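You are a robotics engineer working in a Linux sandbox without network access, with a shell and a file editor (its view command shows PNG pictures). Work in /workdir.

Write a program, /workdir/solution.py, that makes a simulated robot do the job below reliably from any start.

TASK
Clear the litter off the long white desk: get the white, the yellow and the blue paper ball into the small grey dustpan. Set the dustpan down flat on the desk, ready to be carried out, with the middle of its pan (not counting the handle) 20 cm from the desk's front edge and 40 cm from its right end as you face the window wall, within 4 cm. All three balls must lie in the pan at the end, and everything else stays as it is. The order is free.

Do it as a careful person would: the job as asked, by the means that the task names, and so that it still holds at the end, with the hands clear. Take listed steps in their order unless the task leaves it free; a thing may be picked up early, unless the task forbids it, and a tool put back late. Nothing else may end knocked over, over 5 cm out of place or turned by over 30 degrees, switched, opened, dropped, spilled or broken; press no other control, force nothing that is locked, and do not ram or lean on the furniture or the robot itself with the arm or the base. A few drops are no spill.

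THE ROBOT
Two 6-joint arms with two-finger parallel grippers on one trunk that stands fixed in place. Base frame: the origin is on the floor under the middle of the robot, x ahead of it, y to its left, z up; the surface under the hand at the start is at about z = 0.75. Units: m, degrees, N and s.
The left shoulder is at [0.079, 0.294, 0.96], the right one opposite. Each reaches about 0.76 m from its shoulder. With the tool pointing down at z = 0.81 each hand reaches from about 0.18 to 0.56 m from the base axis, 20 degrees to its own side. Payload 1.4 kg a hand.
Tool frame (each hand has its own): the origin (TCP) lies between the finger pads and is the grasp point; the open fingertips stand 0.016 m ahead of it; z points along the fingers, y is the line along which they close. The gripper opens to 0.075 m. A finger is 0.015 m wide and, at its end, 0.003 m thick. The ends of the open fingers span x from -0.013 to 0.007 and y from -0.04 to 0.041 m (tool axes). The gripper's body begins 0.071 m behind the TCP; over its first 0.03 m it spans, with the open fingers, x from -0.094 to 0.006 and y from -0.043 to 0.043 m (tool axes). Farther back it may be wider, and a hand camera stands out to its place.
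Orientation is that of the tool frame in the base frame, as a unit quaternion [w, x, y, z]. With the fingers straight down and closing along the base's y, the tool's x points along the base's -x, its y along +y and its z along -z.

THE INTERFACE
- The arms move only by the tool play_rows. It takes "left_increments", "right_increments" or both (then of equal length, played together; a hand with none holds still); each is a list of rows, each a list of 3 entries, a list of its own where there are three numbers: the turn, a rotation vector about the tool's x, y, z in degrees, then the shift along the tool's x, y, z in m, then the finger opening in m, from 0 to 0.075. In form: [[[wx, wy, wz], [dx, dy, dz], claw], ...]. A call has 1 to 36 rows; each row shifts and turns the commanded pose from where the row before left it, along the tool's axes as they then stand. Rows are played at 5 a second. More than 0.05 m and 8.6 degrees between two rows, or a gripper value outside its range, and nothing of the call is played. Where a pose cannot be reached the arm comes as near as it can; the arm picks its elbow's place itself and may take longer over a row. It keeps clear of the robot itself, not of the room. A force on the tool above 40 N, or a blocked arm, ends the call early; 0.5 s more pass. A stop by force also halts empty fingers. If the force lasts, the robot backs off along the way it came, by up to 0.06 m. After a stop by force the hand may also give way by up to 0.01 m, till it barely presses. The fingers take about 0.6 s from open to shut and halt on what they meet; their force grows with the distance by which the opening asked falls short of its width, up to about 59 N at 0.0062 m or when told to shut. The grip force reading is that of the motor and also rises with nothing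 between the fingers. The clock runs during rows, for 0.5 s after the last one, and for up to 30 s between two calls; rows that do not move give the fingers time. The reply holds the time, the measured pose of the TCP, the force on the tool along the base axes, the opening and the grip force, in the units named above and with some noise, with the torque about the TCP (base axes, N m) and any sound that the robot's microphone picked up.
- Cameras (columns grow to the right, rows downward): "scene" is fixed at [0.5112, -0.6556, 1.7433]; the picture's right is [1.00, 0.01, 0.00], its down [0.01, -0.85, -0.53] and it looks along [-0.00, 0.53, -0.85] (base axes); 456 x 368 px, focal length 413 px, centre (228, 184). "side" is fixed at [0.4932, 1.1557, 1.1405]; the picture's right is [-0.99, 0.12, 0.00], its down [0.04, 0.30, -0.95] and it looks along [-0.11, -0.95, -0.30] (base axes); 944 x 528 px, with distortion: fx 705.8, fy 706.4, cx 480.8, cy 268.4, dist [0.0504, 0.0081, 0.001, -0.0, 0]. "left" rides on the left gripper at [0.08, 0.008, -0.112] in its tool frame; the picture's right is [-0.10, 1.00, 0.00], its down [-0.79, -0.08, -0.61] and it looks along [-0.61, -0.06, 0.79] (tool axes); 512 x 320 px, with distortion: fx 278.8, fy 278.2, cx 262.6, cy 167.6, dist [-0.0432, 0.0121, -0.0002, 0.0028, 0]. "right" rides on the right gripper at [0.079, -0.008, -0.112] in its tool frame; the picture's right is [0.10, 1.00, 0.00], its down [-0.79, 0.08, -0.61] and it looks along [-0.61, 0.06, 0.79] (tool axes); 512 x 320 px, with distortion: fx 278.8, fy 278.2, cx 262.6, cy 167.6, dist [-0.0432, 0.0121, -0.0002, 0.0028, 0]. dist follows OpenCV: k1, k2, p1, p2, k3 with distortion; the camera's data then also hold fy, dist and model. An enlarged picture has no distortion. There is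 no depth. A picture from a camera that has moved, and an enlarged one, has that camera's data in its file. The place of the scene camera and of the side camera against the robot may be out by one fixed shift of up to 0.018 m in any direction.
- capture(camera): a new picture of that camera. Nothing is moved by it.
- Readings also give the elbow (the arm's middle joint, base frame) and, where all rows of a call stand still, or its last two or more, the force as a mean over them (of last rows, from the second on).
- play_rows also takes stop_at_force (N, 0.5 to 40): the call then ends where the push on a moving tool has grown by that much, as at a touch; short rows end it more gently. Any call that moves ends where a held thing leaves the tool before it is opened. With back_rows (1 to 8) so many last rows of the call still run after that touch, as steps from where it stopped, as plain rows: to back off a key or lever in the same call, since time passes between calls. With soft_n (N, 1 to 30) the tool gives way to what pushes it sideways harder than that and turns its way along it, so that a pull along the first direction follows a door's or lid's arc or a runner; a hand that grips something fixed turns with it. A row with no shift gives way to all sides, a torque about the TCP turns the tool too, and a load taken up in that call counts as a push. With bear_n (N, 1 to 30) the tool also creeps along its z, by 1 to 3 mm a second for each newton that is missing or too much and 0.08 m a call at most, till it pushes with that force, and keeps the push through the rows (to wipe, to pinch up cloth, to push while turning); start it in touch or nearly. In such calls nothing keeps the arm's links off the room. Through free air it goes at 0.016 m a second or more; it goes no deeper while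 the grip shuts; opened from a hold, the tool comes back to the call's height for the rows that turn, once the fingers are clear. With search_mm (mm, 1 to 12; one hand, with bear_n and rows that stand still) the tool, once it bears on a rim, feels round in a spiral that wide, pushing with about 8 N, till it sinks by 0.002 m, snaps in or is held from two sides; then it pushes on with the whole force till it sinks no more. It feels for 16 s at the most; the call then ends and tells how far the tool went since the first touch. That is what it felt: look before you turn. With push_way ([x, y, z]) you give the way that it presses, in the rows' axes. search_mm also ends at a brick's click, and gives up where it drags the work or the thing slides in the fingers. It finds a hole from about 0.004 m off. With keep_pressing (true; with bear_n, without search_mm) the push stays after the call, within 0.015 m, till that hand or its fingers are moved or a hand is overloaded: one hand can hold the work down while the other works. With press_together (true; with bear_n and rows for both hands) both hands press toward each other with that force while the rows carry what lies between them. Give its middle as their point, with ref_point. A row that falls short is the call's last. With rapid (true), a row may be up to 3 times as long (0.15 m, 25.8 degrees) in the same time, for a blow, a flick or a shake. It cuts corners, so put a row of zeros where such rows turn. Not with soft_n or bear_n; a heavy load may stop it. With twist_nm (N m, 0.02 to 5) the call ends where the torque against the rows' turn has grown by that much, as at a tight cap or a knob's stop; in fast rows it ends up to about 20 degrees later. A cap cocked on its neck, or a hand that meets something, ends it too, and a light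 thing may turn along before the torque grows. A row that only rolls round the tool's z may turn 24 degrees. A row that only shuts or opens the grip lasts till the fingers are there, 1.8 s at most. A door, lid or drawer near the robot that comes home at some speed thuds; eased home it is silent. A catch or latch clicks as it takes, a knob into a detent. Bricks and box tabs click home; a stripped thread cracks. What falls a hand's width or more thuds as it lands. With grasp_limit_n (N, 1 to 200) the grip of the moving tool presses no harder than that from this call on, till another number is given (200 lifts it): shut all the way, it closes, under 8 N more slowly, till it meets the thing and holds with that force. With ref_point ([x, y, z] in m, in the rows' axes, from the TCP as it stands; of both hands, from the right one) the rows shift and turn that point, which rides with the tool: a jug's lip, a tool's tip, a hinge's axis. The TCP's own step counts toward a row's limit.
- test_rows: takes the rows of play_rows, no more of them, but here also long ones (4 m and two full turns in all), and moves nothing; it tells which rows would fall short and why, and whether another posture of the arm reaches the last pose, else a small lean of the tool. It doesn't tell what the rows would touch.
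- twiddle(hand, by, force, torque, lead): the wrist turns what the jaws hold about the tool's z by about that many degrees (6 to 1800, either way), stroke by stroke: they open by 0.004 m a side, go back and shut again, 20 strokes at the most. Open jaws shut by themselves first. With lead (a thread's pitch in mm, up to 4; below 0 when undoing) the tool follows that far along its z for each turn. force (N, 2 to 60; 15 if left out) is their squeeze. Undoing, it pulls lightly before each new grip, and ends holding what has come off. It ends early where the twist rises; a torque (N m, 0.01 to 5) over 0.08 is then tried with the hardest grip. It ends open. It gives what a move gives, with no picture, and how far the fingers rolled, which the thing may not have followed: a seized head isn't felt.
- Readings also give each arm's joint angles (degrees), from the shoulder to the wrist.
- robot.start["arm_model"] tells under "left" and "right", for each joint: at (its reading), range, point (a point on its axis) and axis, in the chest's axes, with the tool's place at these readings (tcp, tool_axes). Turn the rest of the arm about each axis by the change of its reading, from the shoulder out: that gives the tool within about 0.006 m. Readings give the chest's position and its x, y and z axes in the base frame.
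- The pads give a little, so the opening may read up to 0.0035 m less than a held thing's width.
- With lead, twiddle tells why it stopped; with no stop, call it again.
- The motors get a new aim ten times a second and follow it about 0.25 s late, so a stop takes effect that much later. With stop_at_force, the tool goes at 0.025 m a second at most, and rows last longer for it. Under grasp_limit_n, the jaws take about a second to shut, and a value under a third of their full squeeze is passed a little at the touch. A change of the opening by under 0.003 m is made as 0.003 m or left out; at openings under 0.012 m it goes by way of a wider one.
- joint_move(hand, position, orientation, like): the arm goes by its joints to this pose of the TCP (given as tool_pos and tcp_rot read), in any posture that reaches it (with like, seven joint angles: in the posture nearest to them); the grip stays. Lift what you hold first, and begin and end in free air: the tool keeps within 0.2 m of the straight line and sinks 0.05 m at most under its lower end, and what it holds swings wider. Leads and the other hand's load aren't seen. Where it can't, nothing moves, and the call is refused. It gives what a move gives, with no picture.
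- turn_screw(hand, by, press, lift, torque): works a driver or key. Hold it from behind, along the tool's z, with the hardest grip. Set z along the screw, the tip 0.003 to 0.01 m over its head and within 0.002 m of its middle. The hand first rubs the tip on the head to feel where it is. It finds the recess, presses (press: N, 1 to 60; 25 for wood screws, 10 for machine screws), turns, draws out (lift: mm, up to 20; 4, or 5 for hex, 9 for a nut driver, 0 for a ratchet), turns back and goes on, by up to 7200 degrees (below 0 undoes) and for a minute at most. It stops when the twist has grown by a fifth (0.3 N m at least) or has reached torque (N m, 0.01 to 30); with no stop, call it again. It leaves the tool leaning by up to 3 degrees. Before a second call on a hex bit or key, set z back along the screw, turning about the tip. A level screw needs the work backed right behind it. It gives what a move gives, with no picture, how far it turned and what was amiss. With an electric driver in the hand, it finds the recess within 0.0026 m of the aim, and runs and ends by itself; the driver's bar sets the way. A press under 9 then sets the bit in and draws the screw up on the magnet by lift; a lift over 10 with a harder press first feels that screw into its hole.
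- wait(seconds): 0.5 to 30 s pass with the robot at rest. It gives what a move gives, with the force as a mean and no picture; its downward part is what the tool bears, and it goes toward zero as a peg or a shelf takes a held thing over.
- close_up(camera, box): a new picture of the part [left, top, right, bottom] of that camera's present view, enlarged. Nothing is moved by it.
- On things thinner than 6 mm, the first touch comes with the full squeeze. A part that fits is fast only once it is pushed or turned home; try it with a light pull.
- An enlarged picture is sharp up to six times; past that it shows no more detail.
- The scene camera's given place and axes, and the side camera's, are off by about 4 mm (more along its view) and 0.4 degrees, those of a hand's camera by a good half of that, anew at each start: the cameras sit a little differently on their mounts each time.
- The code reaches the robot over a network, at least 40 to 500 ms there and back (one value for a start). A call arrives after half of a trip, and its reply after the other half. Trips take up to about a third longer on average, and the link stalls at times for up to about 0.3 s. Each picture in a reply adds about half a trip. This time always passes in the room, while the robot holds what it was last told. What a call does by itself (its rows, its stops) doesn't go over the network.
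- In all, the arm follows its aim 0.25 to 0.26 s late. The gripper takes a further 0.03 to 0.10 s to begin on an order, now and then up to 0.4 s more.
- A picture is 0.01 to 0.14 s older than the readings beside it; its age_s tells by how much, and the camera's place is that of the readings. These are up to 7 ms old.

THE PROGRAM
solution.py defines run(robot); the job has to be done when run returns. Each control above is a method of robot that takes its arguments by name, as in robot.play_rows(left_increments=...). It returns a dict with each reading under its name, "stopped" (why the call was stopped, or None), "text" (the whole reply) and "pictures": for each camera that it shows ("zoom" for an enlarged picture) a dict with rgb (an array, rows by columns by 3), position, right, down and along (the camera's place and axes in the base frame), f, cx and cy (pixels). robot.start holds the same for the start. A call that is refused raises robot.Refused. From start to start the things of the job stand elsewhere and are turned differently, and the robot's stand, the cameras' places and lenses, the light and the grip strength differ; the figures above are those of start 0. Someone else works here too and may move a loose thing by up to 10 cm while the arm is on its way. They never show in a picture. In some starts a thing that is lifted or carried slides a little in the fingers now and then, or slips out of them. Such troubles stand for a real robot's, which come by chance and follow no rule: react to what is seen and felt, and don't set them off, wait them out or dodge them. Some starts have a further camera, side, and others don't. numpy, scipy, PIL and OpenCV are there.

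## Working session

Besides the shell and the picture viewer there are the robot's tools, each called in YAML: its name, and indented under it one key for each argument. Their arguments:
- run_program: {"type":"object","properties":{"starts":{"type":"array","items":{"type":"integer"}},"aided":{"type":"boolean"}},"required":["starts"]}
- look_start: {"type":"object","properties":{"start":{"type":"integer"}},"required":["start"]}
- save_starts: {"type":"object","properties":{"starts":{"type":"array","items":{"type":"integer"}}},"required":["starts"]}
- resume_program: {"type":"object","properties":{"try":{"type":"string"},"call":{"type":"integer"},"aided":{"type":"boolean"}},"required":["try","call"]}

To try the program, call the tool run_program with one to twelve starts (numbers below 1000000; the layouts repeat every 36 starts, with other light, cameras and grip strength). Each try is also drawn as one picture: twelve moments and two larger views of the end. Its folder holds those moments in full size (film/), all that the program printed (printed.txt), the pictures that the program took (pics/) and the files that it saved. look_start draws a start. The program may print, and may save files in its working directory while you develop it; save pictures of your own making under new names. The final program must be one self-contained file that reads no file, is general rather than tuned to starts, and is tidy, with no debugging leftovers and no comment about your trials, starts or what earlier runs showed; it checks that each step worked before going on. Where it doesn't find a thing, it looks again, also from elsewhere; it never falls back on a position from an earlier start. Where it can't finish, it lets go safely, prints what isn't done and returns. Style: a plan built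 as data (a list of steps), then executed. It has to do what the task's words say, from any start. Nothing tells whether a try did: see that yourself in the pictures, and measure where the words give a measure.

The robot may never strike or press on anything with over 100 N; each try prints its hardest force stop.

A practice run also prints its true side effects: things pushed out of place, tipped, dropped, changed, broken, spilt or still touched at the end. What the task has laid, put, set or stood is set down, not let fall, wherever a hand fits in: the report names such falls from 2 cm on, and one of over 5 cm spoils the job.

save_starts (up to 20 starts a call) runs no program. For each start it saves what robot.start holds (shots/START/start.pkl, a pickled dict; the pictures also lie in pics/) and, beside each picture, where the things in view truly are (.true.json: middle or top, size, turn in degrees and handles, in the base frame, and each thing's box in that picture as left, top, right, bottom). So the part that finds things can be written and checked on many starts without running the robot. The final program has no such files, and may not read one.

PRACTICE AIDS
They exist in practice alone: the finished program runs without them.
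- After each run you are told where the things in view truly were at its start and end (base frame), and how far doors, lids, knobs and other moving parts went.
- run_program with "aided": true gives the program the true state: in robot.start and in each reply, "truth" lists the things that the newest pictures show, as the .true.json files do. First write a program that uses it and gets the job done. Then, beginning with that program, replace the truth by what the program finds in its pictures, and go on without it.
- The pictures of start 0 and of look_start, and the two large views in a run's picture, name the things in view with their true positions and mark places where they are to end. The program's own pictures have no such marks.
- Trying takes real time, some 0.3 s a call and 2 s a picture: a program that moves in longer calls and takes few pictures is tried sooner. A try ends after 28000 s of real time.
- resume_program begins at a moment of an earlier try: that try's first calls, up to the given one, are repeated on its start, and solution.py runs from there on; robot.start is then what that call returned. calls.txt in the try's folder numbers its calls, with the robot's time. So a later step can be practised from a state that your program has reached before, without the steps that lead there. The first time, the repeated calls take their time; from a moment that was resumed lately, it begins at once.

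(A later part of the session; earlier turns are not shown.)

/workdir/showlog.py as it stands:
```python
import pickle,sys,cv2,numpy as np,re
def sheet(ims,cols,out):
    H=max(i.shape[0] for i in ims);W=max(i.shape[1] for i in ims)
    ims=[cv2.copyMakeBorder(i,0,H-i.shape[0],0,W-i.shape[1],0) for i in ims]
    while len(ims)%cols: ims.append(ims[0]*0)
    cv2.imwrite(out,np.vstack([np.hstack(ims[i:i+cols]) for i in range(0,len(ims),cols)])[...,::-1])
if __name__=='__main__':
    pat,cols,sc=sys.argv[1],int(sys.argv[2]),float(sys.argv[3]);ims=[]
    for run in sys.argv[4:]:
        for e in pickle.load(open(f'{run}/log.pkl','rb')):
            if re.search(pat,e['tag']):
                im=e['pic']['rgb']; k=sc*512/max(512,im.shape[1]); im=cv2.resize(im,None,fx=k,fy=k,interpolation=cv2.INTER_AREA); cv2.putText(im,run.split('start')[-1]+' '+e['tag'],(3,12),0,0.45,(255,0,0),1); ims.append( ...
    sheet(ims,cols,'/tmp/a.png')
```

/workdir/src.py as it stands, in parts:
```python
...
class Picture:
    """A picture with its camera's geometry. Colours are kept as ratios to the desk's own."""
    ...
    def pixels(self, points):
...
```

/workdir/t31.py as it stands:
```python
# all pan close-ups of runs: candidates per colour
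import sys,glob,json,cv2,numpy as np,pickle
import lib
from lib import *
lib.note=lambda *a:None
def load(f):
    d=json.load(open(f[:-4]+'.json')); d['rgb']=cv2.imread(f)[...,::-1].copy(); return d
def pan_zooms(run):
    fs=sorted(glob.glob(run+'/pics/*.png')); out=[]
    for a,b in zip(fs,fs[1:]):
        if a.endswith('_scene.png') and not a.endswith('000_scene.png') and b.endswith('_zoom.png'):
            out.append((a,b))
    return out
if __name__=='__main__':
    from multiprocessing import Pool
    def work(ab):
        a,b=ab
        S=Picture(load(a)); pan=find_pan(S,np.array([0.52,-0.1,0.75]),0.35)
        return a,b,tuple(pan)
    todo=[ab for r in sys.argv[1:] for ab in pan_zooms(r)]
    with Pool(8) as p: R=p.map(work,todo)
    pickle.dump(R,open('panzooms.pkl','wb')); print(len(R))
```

run_program:
  starts: [132,133,134,135,136,137,138,139,140,141,142,143]

```text
start 132: the program ran to its end; ended at 187 s after 108 calls; force stops 0; side effects: none; picture: runs/022_start132/film.png
truly, at the start (base frame, m): white paper ball middle [0.539, 0.125, 0.766], turned 160.0 degrees; dustpan top [0.58, -0.198, 0.755], turned 85.0 degrees; yellow paper ball middle [0.642, 0.043, 0.766], turned 114.0 degrees; blue paper ball middle [0.604, 0.132, 0.766], turned -63.0 degrees; small dustpan middle [0.577, -0.236, 0.782], turned 85.0 degrees; long desk top top [0.62, 0.03, 0.75], turned -90.0 degrees; yellow dust cloth middle [0.615, 0.415, 0.751], its own corners [[0.511, 0.504, 0.751], [0.524, 0.317, 0.751], [0.71, 0.335, 0.758], [0.699, 0.519, 0.751]], 96% lying open
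truly, at the end (base frame, m): white paper ball middle [0.497, -0.175, 0.769], turned 139.0 degrees; dustpan top [0.441, -0.171, 0.755], turned 91.0 degrees; yellow paper ball middle [0.388, -0.151, 0.77], turned 94.0 degrees; blue paper ball middle [0.435, -0.186, 0.769], turned -96.0 degrees; small dustpan middle [0.442, -0.209, 0.782], turned 91.0 degrees; long desk top top [0.62, 0.03, 0.75], turned -90.0 degrees; yellow dust cloth middle [0.615, 0.415, 0.751], its own corners [[0.511, 0.504, 0.751], [0.524, 0.317, 0.751], [0.71, 0.335, 0.758], [0.699, 0.519, 0.751]], 96% lying open
truly, parts that move: desk fan speed dial turns from 0 (shut) to 120 (open) degrees: 0 at the start, 0 to 0 on the way, 0 at the end; desk fan vanes turns from 0 (shut) to 180 (open) degrees: 0 at the start, 0 to 0 on the way, 0 at the end; desk lamp switch slides from 0 (shut) to 2 (open) mm: -0 at the start, -0 to -0 on the way, -0 at the end; spray cleaner trigger turns from 0 (shut) to 20 (open) degrees: -0 at the start, -0 to -0 on the way, -0 at the end
Done.

start 133: the program ran to its end; ended at 155 s after 108 calls; force stops 0; side effects: none; picture: runs/022_start133/film.png
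truly, at the start (base frame, m): white paper ball middle [0.497, 0.272, 0.766], turned -146.0 degrees; dustpan top [0.61, -0.142, 0.755], turned 90.0 degrees; yellow paper ball middle [0.519, 0.076, 0.766], turned -125.0 degrees; blue paper ball middle [0.525, 0.16, 0.766], turned -104.0 degrees; small dustpan middle [0.61, -0.18, 0.782], turned 90.0 degrees; long desk top top [0.57, 0.03, 0.75], turned -90.0 degrees; yellow dust cloth middle [0.565, 0.415, 0.751], its own corners [[0.461, 0.504, 0.751], [0.474, 0.317, 0.751], [0.66, 0.335, 0.758], [0.649, 0.519, 0.751]], 96% lying open; spray cleaner trigger middle [0.696, 0.378, 0.975], turned to -0.0 degrees (shut 0.0, open 20.0)
truly, at the end (base frame, m): white paper ball middle [0.478, -0.157, 0.77], turned 164.0 degrees; dustpan top [0.403, -0.169, 0.755], turned 90.0 degrees; yellow paper ball middle [0.352, -0.144, 0.77], turned -169.0 degrees; blue paper ball middle [0.411, -0.181, 0.769], turned -159.0 degrees; small dustpan middle [0.403, -0.206, 0.782], turned 90.0 degrees; long desk top top [0.57, 0.03, 0.75], turned -90.0 degrees; yellow dust cloth middle [0.565, 0.415, 0.751], its own corners [[0.461, 0.504, 0.751], [0.474, 0.317, 0.751], [0.66, 0.335, 0.758], [0.649, 0.519, 0.751]], 96% lying open
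truly, parts that move: spray cleaner trigger turns from 0 (shut) to 20 (open) degrees: -0 at the start, -0 to -0 on the way, -0 at the end; desk fan speed dial turns from 0 (shut) to 120 (open) degrees: 0 at the start, 0 to 0 on the way, 0 at the end; desk fan vanes turns from 0 (shut) to 180 (open) degrees: 0 at the start, 0 to 0 on the way, 0 at the end; desk lamp switch slides from 0 (shut) to 2 (open) mm: -0 at the start, -0 to -0 on the way, -0 at the end
Done.

start 134: the program ran to its end; ended at 181 s after 109 calls; force stops 0; side effects: none; picture: runs/022_start134/film.png
truly, at the start (base frame, m): white paper ball middle [0.513, 0.146, 0.766], turned 94.0 degrees; dustpan top [0.573, -0.182, 0.755], turned 7.0 degrees; yellow paper ball middle [0.636, 0.048, 0.766], turned -151.0 degrees; blue paper ball middle [0.665, 0.142, 0.766], turned -72.0 degrees; small dustpan middle [0.536, -0.186, 0.782], turned 7.0 degrees; long desk top top [0.62, 0.03, 0.75], turned -90.0 degrees; yellow dust cloth middle [0.615, 0.415, 0.751], its own corners [[0.511, 0.504, 0.751], [0.524, 0.317, 0.751], [0.71, 0.335, 0.758], [0.699, 0.519, 0.751]], 96% lying open
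truly, at the end (base frame, m): white paper ball middle [0.528, -0.147, 0.771], turned 49.0 degrees; dustpan top [0.464, -0.137, 0.755], turned 89.0 degrees; yellow paper ball middle [0.406, -0.108, 0.77], turned 180.0 degrees; blue paper ball middle [0.464, -0.137, 0.77], turned -104.0 degrees; small dustpan middle [0.463, -0.174, 0.782], turned 89.0 degrees; long desk top top [0.62, 0.03, 0.75], turned -90.0 degrees
truly, parts that move: desk fan speed dial turns from 0 (shut) to 120 (open) degrees: 0 at the start, 0 to 0 on the way, 0 at the end; desk fan vanes turns from 0 (shut) to 180 (open) degrees: 0 at the start, 0 to 0 on the way, 0 at the end; spray cleaner trigger turns from 0 (shut) to 20 (open) degrees: -0 at the start, -0 to -0 on the way, -0 at the end; blue chest top drawer slides from 0 (shut) to 280 (open) mm: 0 at the start, 0 to 0 on the way, 0 at the end; desk lamp switch slides from 0 (shut) to 2 (open) mm: -0 at the start, -0 to -0 on the way, -0 at the end
Done.

start 135: the program ran to its end; ended at 187 s after 108 calls; force stops 0; side effects: none; picture: runs/022_start135/film.png
truly, at the start (base frame, m): white paper ball middle [0.452, 0.132, 0.766], turned 12.0 degrees; dustpan top [0.544, -0.189, 0.755], turned 96.0 degrees; yellow paper ball middle [0.525, 0.017, 0.766], turned 169.0 degrees; blue paper ball middle [0.519, 0.126, 0.766], turned 96.0 degrees; small dustpan middle [0.548, -0.227, 0.782], turned 96.0 degrees; long desk top top [0.57, -0.02, 0.75], turned -90.0 degrees; yellow dust cloth middle [0.565, 0.365, 0.751], its own corners [[0.461, 0.454, 0.751], [0.474, 0.267, 0.751], [0.66, 0.285, 0.758], [0.649, 0.469, 0.751]], 96% lying open; spray cleaner trigger middle [0.696, 0.327, 0.975],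 turned to -0.0 degrees (shut 0.0, open 20.0)
truly, at the end (base frame, m): white paper ball middle [0.465, -0.19, 0.77], turned -36.0 degrees; dustpan top [0.409, -0.197, 0.755], turned 91.0 degrees; yellow paper ball middle [0.355, -0.175, 0.77], turned 132.0 degrees; blue paper ball middle [0.405, -0.188, 0.768], turned 52.0 degrees; small dustpan middle [0.41, -0.235, 0.782], turned 91.0 degrees; long desk top top [0.57, -0.02, 0.75], turned -90.0 degrees; yellow dust cloth middle [0.565, 0.365, 0.751], its own corners [[0.461, 0.454, 0.751], [0.474, 0.267, 0.751], [0.66, 0.285, 0.758], [0.649, 0.469, 0.751]], 96% lying open
truly, parts that move: spray cleaner trigger turns from 0 (shut) to 20 (open) degrees: -0 at the start, -0 to -0 on the way, -0 at the end; desk fan speed dial turns from 0 (shut) to 120 (open) degrees: 0 at the start, 0 to 0 on the way, 0 at the end; desk fan vanes turns from 0 (shut) to 180 (open) degrees: 0 at the start, 0 to 0 on the way, 0 at the end; desk lamp switch slides from 0 (shut) to 2 (open) mm: -0 at the start, -0 to -0 on the way, -0 at the end; blue chest top drawer slides from 0 (shut) to 280 (open) mm: 0 at the start, 0 to 0 on the way, 0 at the end
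Done.

start 136: the program ran to its end; ended at 284 s after 148 calls; force stops 0; side effects: none; picture: runs/022_start136/film.png
truly, at the start (base frame, m): white paper ball middle [0.532, 0.23, 0.766], turned 133.0 degrees; dustpan top [0.487, -0.176, 0.755], turned -13.0 degrees; yellow paper ball middle [0.586, 0.089, 0.766], turned -79.0 degrees; blue paper ball middle [0.7, 0.119, 0.766], turned 113.0 degrees; small dustpan middle [0.451, -0.167, 0.782], turned -13.0 degrees; long desk top top [0.57, 0.03, 0.75], turned -90.0 degrees; yellow dust cloth middle [0.565, 0.415, 0.751], its own corners [[0.461, 0.504, 0.751], [0.474, 0.317, 0.751], [0.66, 0.335, 0.758], [0.649, 0.519, 0.751]], 96% lying open; spray cleaner trigger middle [0.696, 0.377, 0.975], turned to -0.0 degrees (shut 0.0, open 20.0)
truly, at the end (base frame, m): white paper ball middle [0.46, -0.135, 0.77], turned 97.0 degrees; dustpan top [0.405, -0.15, 0.755], turned 91.0 degrees; yellow paper ball middle [0.408, -0.154, 0.77], turned -82.0 degrees; blue paper ball middle [0.341, -0.1, 0.769], turned 69.0 degrees; small dustpan middle [0.406, -0.188, 0.782], turned 91.0 degrees; long desk top top [0.57, 0.03, 0.75], turned -90.0 degrees; yellow dust cloth middle [0.565, 0.415, 0.751], its own corners [[0.461, 0.504, 0.751], [0.474, 0.317, 0.751], [0.66, 0.335, 0.758], [0.649, 0.519, 0.751]], 96% lying open
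truly, parts that move: spray cleaner trigger turns from 0 (shut) to 20 (open) degrees: -0 at the start, -0 to -0 on the way, -0 at the end; desk fan speed dial turns from 0 (shut) to 120 (open) degrees: 0 at the start, 0 to 0 on the way, 0 at the end; desk fan vanes turns from 0 (shut) to 180 (open) degrees: 0 at the start, 0 to 0 on the way, 0 at the end; desk lamp switch slides from 0 (shut) to 2 (open) mm: -0 at the start, -0 to -0 on the way, -0 at the end; blue chest top drawer slides from 0 (shut) to 280 (open) mm: 0 at the start, 0 to 0 on the way, 0 at the end
Setback: stopped in row 1 (left hand): the held thing left the tool; the commanded pose is now the measured one
Done.

start 137: the program ran to its end; ended at 190 s after 110 calls; force stops 0; side effects: none; picture: runs/022_start137/film.png
truly, at the start (base frame, m): white paper ball middle [0.499, 0.123, 0.766], turned -62.0 degrees; dustpan top [0.489, -0.146, 0.755], turned 81.0 degrees; yellow paper ball middle [0.686, 0.048, 0.766], turned 61.0 degrees; blue paper ball middle [0.577, 0.144, 0.766], turned 51.0 degrees; small dustpan middle [0.483, -0.183, 0.782], turned 81.0 degrees; long desk top top [0.57, 0.03, 0.75], turned -90.0 degrees
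truly, at the end (base frame, m): white paper ball middle [0.459, -0.159, 0.77], turned -89.0 degrees; dustpan top [0.402, -0.161, 0.755], turned 91.0 degrees; yellow paper ball middle [0.341, -0.142, 0.77], turned 15.0 degrees; blue paper ball middle [0.393, -0.168, 0.77], turned 14.0 degrees; small dustpan middle [0.403, -0.199, 0.782], turned 91.0 degrees; long desk top top [0.57, 0.03, 0.75], turned -90.0 degrees; yellow dust cloth middle [0.565, 0.415, 0.751], its own corners [[0.461, 0.504, 0.751], [0.474, 0.317, 0.751], [0.66, 0.335, 0.758], [0.649, 0.519, 0.751]], 96% lying open
truly, parts that move: desk fan speed dial turns from 0 (shut) to 120 (open) degrees: 0 at the start, 0 to 0 on the way, 0 at the end; desk fan vanes turns from 0 (shut) to 180 (open) degrees: 0 at the start, 0 to 0 on the way, 0 at the end; desk lamp switch slides from 0 (shut) to 2 (open) mm: -0 at the start, -0 to -0 on the way, -0 at the end; spray cleaner trigger turns from 0 (shut) to 20 (open) degrees: -0 at the start, -0 to -0 on the way, -0 at the end
Done.

start 138: the program ran to its end; ended at 193 s after 125 calls; force stops 0; side effects: none; picture: runs/022_start138/film.png
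truly, at the start (base frame, m): white paper ball middle [0.532, 0.206, 0.766], turned -4.0 degrees; dustpan top [0.616, -0.078, 0.755], turned -7.0 degrees; yellow paper ball middle [0.705, 0.158, 0.766], turned -46.0 degrees; blue paper ball middle [0.619, 0.333, 0.766], turned 94.0 degrees; small dustpan middle [0.579, -0.073, 0.782], turned -7.0 degrees; long desk top top [0.62, 0.08, 0.75], turned -90.0 degrees; yellow dust cloth middle [0.615, 0.465, 0.751], its own corners [[0.511, 0.554, 0.751], [0.524, 0.367, 0.751], [0.71, 0.385, 0.758], [0.699, 0.569, 0.751]], 96% lying open
truly, at the end (base frame, m): white paper ball middle [0.504, -0.113, 0.77], turned -34.0 degrees; dustpan top [0.449, -0.108, 0.755], turned 89.0 degrees; yellow paper ball middle [0.386, -0.089, 0.77], turned -89.0 degrees; blue paper ball middle [0.438, -0.117, 0.77], turned 43.0 degrees; small dustpan middle [0.448, -0.146, 0.782], turned 89.0 degrees; long desk top top [0.62, 0.08, 0.75], turned -90.0 degrees; yellow dust cloth middle [0.615, 0.465, 0.751], its own corners [[0.511, 0.553, 0.751], [0.525, 0.366, 0.751], [0.711, 0.385, 0.758], [0.699, 0.569, 0.751]], 96% lying open
truly, parts that move: desk lamp switch slides from 0 (shut) to 2 (open) mm: -0 at the start, -0 to -0 on the way, -0 at the end; desk fan speed dial turns from 0 (shut) to 120 (open) degrees: 0 at the start, 0 to 0 on the way, 0 at the end; desk fan vanes turns from 0 (shut) to 180 (open) degrees: 0 at the start, 0 to 0 on the way, 0 at the end; spray cleaner trigger turns from 0 (shut) to 20 (open) degrees: -0 at the start, -0 to -0 on the way, -0 at the end
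Done.

start 139: the program ran to its end; ended at 188 s after 109 calls; force stops 0; side effects: none; picture: runs/022_start139/film.png
truly, at the start (base frame, m): white paper ball middle [0.409, 0.267, 0.766], turned 114.0 degrees; dustpan top [0.61, -0.092, 0.755], turned 90.0 degrees; yellow paper ball middle [0.49, 0.126, 0.766], turned -10.0 degrees; blue paper ball middle [0.541, 0.329, 0.766], turned 8.0 degrees; small dustpan middle [0.61, -0.13, 0.782], turned 90.0 degrees; long desk top top [0.57, 0.08, 0.75], turned -90.0 degrees
truly, at the end (base frame, m): white paper ball middle [0.442, -0.125, 0.769], turned 73.0 degrees; dustpan top [0.402, -0.112, 0.755], turned 89.0 degrees; yellow paper ball middle [0.391, -0.129, 0.77], turned -37.0 degrees; blue paper ball middle [0.332, -0.106, 0.77], turned -42.0 degrees; small dustpan middle [0.401, -0.15, 0.782], turned 89.0 degrees; long desk top top [0.57, 0.08, 0.75], turned -90.0 degrees; yellow dust cloth middle [0.565, 0.465, 0.751], its own corners [[0.461, 0.554, 0.751], [0.475, 0.367, 0.751], [0.66, 0.385, 0.758], [0.649, 0.569, 0.751]], 96% lying open
truly, parts that move: desk fan speed dial turns from 0 (shut) to 120 (open) degrees: 0 at the start, 0 to 0 on the way, 0 at the end; desk fan vanes turns from 0 (shut) to 180 (open) degrees: 0 at the start, 0 to 0 on the way, 0 at the end; desk lamp switch slides from 0 (shut) to 2 (open) mm: -0 at the start, -0 to -0 on the way, -0 at the end; spray cleaner trigger turns from 0 (shut) to 20 (open) degrees: -0 at the start, -0 to -0 on the way, -0 at the end
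Done.

start 140: the program ran to its end; ended at 166 s after 110 calls; force stops 0; side effects: none; picture: runs/022_start140/film.png
truly, at the start (base frame, m): white paper ball middle [0.587, 0.207, 0.766], turned 41.0 degrees; dustpan top [0.66, -0.142, 0.755], turned 90.0 degrees; yellow paper ball middle [0.656, 0.034, 0.766], turned 12.0 degrees; blue paper ball middle [0.721, 0.141, 0.766], turned -40.0 degrees; small dustpan middle [0.66, -0.18, 0.782], turned 90.0 degrees; long desk top top [0.62, 0.03, 0.75], turned -90.0 degrees
truly, at the end (base frame, m): white paper ball middle [0.469, -0.144, 0.771], turned -10.0 degrees; dustpan top [0.446, -0.164, 0.755], turned 90.0 degrees; yellow paper ball middle [0.396, -0.157, 0.77], turned -29.0 degrees; blue paper ball middle [0.44, -0.179, 0.769], turned -78.0 degrees; small dustpan middle [0.446, -0.202, 0.782], turned 90.0 degrees; long desk top top [0.62, 0.03, 0.75], turned -90.0 degrees
truly, parts that move: desk fan speed dial turns from 0 (shut) to 120 (open) degrees: 0 at the start, 0 to 0 on the way, 0 at the end; desk fan vanes turns from 0 (shut) to 180 (open) degrees: 0 at the start, 0 to 0 on the way, 0 at the end; spray cleaner trigger turns from 0 (shut) to 20 (open) degrees: -0 at the start, -0 to -0 on the way, -0 at the end
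Done.

start 141: the program ran to its end; ended at 187 s after 108 calls; force stops 0; side effects: none; picture: runs/022_start141/film.png
truly, at the start (base frame, m): white paper ball middle [0.506, 0.154, 0.766], turned 99.0 degrees; dustpan top [0.61, -0.092, 0.755], turned 90.0 degrees; yellow paper ball middle [0.593, 0.077, 0.766], turned 80.0 degrees; blue paper ball middle [0.691, 0.207, 0.766], turned -41.0 degrees; small dustpan middle [0.61, -0.13, 0.782], turned 90.0 degrees; long desk top top [0.57, 0.08, 0.75], turned -90.0 degrees; yellow dust cloth middle [0.565, 0.465, 0.751], its own corners [[0.461, 0.554, 0.751], [0.474, 0.367, 0.751], [0.66, 0.385, 0.758], [0.649, 0.569, 0.751]], 96% lying open; spray cleaner trigger middle [0.696, 0.427, 0.975], turned to -0.0 degrees (shut 0.0, open 20.0)
truly, at the end (base frame, m): white paper ball middle [0.437, -0.091, 0.77], turned 74.0 degrees; dustpan top [0.393, -0.104, 0.755], turned 89.0 degrees; yellow paper ball middle [0.385, -0.106, 0.77], turned 49.0 degrees; blue paper ball middle [0.334, -0.088, 0.768], turned -99.0 degrees; small dustpan middle [0.392, -0.142, 0.782], turned 89.0 degrees; long desk top top [0.57, 0.08, 0.75], turned -90.0 degrees; yellow dust cloth middle [0.565, 0.465, 0.751], its own corners [[0.461, 0.554, 0.751], [0.474, 0.367, 0.751], [0.66, 0.385, 0.758], [0.649, 0.569, 0.751]], 96% lying open
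truly, parts that move: spray cleaner trigger turns from 0 (shut) to 20 (open) degrees: -0 at the start, -0 to -0 on the way, -0 at the end; desk fan speed dial turns from 0 (shut) to 120 (open) degrees: 0 at the start, 0 to 0 on the way, 0 at the end; desk fan vanes turns from 0 (shut) to 180 (open) degrees: 0 at the start, 0 to 0 on the way, 0 at the end; desk lamp switch slides from 0 (shut) to 2 (open) mm: -0 at the start, -0 to -0 on the way, -0 at the end
Done.

start 142: the program ran to its end; ended at 212 s after 131 calls; force stops 0; side effects: none; picture: runs/022_start142/film.png
truly, at the start (base frame, m): white paper ball middle [0.529, 0.158, 0.766], turned 57.0 degrees; dustpan top [0.565, -0.087, 0.755], turned 1.0 degrees; yellow paper ball middle [0.664, 0.09, 0.766], turned -80.0 degrees; blue paper ball middle [0.659, 0.167, 0.766], turned 101.0 degrees; small dustpan middle [0.527, -0.087, 0.782], turned 1.0 degrees; long desk top top [0.57, 0.03, 0.75], turned -90.0 degrees; sponge middle [0.66, 0.26, 0.766]; yellow dust cloth middle [0.565, 0.415, 0.751], its own corners [[0.461, 0.504, 0.751], [0.474, 0.317, 0.751], [0.66, 0.335, 0.758], [0.649, 0.519, 0.751]], 96% lying open; spray cleaner trigger middle [0.696, 0.377, 0.975], turned to -0.0 degrees (shut 0.0, open 20.0); spray cleaner middle [0.73, 0.365, 0.885], turned -20.0 degrees; lid middle [0.79, 0.23, 0.96], turned -90.0 degrees
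truly, at the end (base frame, m): white paper ball middle [0.445, -0.156, 0.774], turned 22.0 degrees; dustpan top [0.393, -0.156, 0.755], turned 90.0 degrees; yellow paper ball middle [0.333, -0.148, 0.77], turned -104.0 degrees; blue paper ball middle [0.383, -0.172, 0.769], turned 55.0 degrees; small dustpan middle [0.392, -0.194, 0.782], turned 90.0 degrees; long desk top top [0.57, 0.03, 0.75], turned -90.0 degrees; yellow dust cloth middle [0.565, 0.415, 0.751], its own corners [[0.461, 0.504, 0.751], [0.474, 0.317, 0.751], [0.66, 0.335, 0.758], [0.649, 0.519, 0.751]], 96% lying open
truly, parts that move: spray cleaner trigger turns from 0 (shut) to 20 (open) degrees: -0 at the start, -0 to -0 on the way, -0 at the end; desk fan speed dial turns from 0 (shut) to 120 (open) degrees: 0 at the start, 0 to 0 on the way, 0 at the end; desk fan vanes turns from 0 (shut) to 180 (open) degrees: 0 at the start, 0 to 0 on the way, 0 at the end; blue chest top drawer slides from 0 (shut) to 280 (open) mm: 0 at the start, 0 to 0 on the way, 0 at the end
Setback: stopped in row 1 (left hand): the held thing left the tool; the commanded pose is now the measured one
Done.

start 143: the program ran to its end; ended at 182 s after 114 calls; force stops 0; side effects: none; picture: runs/022_start143/film.png
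truly, at the start (base frame, m): white paper ball middle [0.522, 0.028, 0.766], turned 0.0 degrees; dustpan top [0.52, -0.201, 0.755], turned -5.0 degrees; yellow paper ball middle [0.627, 0.006, 0.766], turned -171.0 degrees; blue paper ball middle [0.577, 0.193, 0.766], turned 87.0 degrees; small dustpan middle [0.482, -0.198, 0.782], turned -5.0 degrees; long desk top top [0.57, -0.02, 0.75], turned -90.0 degrees; sponge middle [0.66, 0.21, 0.766]; yellow dust cloth middle [0.565, 0.365, 0.751], its own corners [[0.461, 0.454, 0.751], [0.474, 0.267, 0.751], [0.66, 0.285, 0.758], [0.649, 0.469, 0.751]], 96% lying open; spray cleaner trigger middle [0.696, 0.327, 0.975], turned to -0.0 degrees (shut 0.0, open 20.0)
truly, at the end (base frame, m): white paper ball middle [0.399, -0.251, 0.769], turned -39.0 degrees; dustpan top [0.405, -0.232, 0.755], turned 92.0 degrees; yellow paper ball middle [0.349, -0.217, 0.77], turned 154.0 degrees; blue paper ball middle [0.46, -0.218, 0.768], turned 43.0 degrees; small dustpan middle [0.406, -0.27, 0.782], turned 92.0 degrees; long desk top top [0.57, -0.02, 0.75], turned -90.0 degrees; yellow dust cloth middle [0.565, 0.365, 0.751], its own corners [[0.461, 0.454, 0.751], [0.474, 0.267, 0.751], [0.66, 0.285, 0.758], [0.649, 0.469, 0.751]], 96% lying open
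truly, parts that move: spray cleaner trigger turns from 0 (shut) to 20 (open) degrees: -0 at the start, -0 to -0 on the way, -0 at the end; desk fan speed dial turns from 0 (shut) to 120 (open) degrees: 0 at the start, 0 to 0 on the way, 0 at the end; desk fan vanes turns from 0 (shut) to 180 (open) degrees: 0 at the start, 0 to 0 on the way, 0 at the end
Done.
```

```bash
cd /workdir && grep -v "  view\|   settle" runs/022_start143/notes.txt | cut -c1-120 | head -24; for s in 136 142; do grep -B9 -A6 "PRINT Setback" runs/022_start$s/notes.txt | cut -c1-130; echo; done; grep -v "  view\|   settle" runs/022_start136/notes.txt | cut -c1-100 | head -34; grep -c "hand corner" runs/022*/notes.txt | grep -v ":0"
```

```text
corner [ 197 -357  750] [0.003 0.13 ] [ 0.63 -0.03]
hand corner [ 200 -620  750] [ 0.023 -0.013] [0.28 0.09]
hand corner [ 194 -620  750] [ 0.028 -0.013] [0.09 0.2 ]
pan 0.77 [ 522 -205  750] -5.5
 seek white 0.89 [524  26 766] True
 seek yellow 0.99 [634   6 766] True
 seek blue 0.99 [582 196 766] True
pan off [135  15   0]
== set the dustpan at its place
 handle 0.68 [3 7 0] -1.0 tilt 0
 handle 0.68 [2 8 0] 1.0 tilt 0
 handle width 22 [-3  0 37]
   down [ 8  0 -5] 41
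corner [ 200 -300  750] [0.003 0.048] [0.6  0.06]
pan 0.86 [ 408 -230  750] 92.0
pan off [7 1 0]
== put the blue ball into the dustpan
 seek blue 0.99 [583 204 766] True
 ball width 31
 pan at gate 0.85 [0 0 0] [0 1 3] offset [-7 -8 -4]
   down [  4  -5 -15] 33
corner [ 200 -300  750] [0.003 0.048] [0.6  0.06]
pan 0.86 [ 408 -230  750] 92.0
  in pan blue 0.75 [ 20 -58  20]
pan off [5 4 0]
== put the yellow ball into the dustpan
 seek yellow 0.98 [587  95 766] True
  view 0.98 [610  79 769] lean -1.3 miss 0.2 tilt 34 lag [4 0 7] in hand [-35 -12 185]
  view 0.95 [611  78 769] lean -1.0 miss 0.0 tilt 33 lag [-1  0  5] in hand [ 8 77 99]
  view 1.00 [597  81 772] lean -3.1 miss 0.4 tilt 33 lag [ 0 -1  5] in hand [14  1 91]
  view 1.00 [594  80 773] lean -3.3 miss 1.0 tilt 35 lag [-2  1  2] in hand [ 1  0 53]
   settle [0 1 3] [ 2 -1 -2] [56. 72. 17.]
  view 0.98 [592  79 774] lean -3.6 miss 1.1 tilt 35 lag [-2  2  4] in hand [-1 -2  9]
PRINT Setback: stopped in row 1 (left hand): the held thing left the tool; the commanded pose is now the measured one
   down [ 5 -3 -1] 32
pan 0.95 [ 410 -149  750] 91.5
  in pan white 0.91 [  8 -56  20]
pan off [5 4 0]
== put the yellow ball into the dustpan
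 seek yellow 0.98 [586  99 766] True

pan off [-5  7  0]
== put the white ball into the dustpan
 seek white 0.93 [528 167 766] True
  view 0.98 [522 159 766] lean 0.1 miss 0.0 tilt 14 lag [ 0  1 -2] in hand [-13 -13 167]
  view 0.88 [524 160 766] lean 0.5 miss 0.0 tilt 14 lag [-4  0  3] in hand [ 6 75 98]
  view 0.99 [524 164 764] lean -0.3 miss 0.4 tilt 14 lag [-2  0  3] in hand [  2   2 100]
  view 0.97 [524 163 764] lean -0.2 miss 0.3 tilt 14 lag [0 0 6] in hand [ 3 -2 59]
   settle [-1  0  1] [ 0  0 -6] [55. 73. 38.]
  view 0.84 [522 162 764] lean -1.0 miss 1.1 tilt 14 lag [-1  0  7] in hand [-1 -2  2]
PRINT Setback: stopped in row 1 (left hand): the held thing left the tool; the commanded pose is now the measured one
   down [ 3 -1 -1] 16
pan 0.91 [ 389 -154  750] 90.0
pan off [-5  7  0]
== put the white ball into the dustpan
 seek white 0.97 [537 164 766] True
  view 0.93 [534 158 766] lean 0.0 miss 0.0 tilt 14 lag [ 0  0 -2] in hand [-15  -8 168]

corner [ 230 -552  750] [-0.018  0.013] [0.66 0.33]
pan 0.68 [ 507 -184  750] -11.0
 seek white 0.81 [554 231 766] True
 seek yellow 0.98 [606  88 766] True
 seek blue 0.87 [723 118 766] True
pan off [ 93 -36   0]
== set the dustpan at its place
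 handle 0.51 [-18  14   0] 1.0 tilt 0
 handle 0.54 [-18  16   0] 2.0 tilt 0
 handle width 22 [ 0  0 40]
   down [ 7  4 -9] 41
pan 0.96 [ 417 -132  750] 90.5
pan off [12 12  0]
== set the dustpan at its place
 handle 0.72 [ 0 -8  0] 2.0 tilt 0
 handle 0.73 [-1 -9  0] 2.0 tilt 0
 handle width 22 [-1 -1 41]
   down [ 8  3 -8] 41
pan 0.95 [ 410 -149  750] 91.5
pan off [5 4 0]
== put the white ball into the dustpan
 seek white 0.77 [535 240 766] True
 ball width 32
 pan at gate 0.62 [-4  2  0] [1 1 0] offset [ -3 -10   0]
   down [  3  -4 -11] 43
pan 0.95 [ 410 -149  750] 91.5
  in pan white 0.90 [  8 -56  20]
pan off [5 4 0]
== put the yellow ball into the dustpan
 seek yellow 0.98 [587  95 766] True
PRINT Setback: stopped in row 1 (left hand): the held thing left the tool; the commanded pose is now
   down [ 5 -3 -1] 32
pan 0.95 [ 410 -149  750] 91.5
  in pan white 0.91 [  8 -56  20]
runs/022_start143/notes.txt:2
```

```bash
cd /workdir && cat > t38.py <<'EOF'
from t31 import *
from showlog import sheet
import re
ims=[]
for run,ty in (('022_start143',-0.6),('020_start120',-0.55),('017_start34',-0.55)):
    C=[l for l in open(f'runs/{run}/notes.txt') if 'hand corner' in l]
    fs=sorted(glob.glob(f'runs/{run}/pics/*_right.png'))[1:3]
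    for f,l in zip(fs,C):
        d=load(f);P=Picture(d);im=d['rgb'].copy()
        a=re.findall(r'\[(.*?)\]',l); c=np.array(a[0].split(),float)/1000; fr,en=map(float,a[1].split())
        t=np.linspace(0,0.3,30)[:,None]
        for cc,f1,e1,col in ((c,fr,en,(255,0,0)),(np.array([0.2,ty,0.75]),0,0,(0,255,0))):
            for pts in (cc+t*[f1,1,0],cc+t*[1,e1,0]):
                for u,v in P.pixels(pts): cv2.circle(im,(int(u),int(v)),1,col,-1)
        cv2.putText(im,run[4:]+' '+str(np.round(P.position,3)),(3,12),0,0.45,(255,255,0),1);ims.append(im)
sheet(ims,2,'/tmp/a.png')
EOF
python t38.py; grep -n -B3 -A4 "left the tool" runs/022_start136/calls.txt | cut -c1-260
```

```text
(no output)
```

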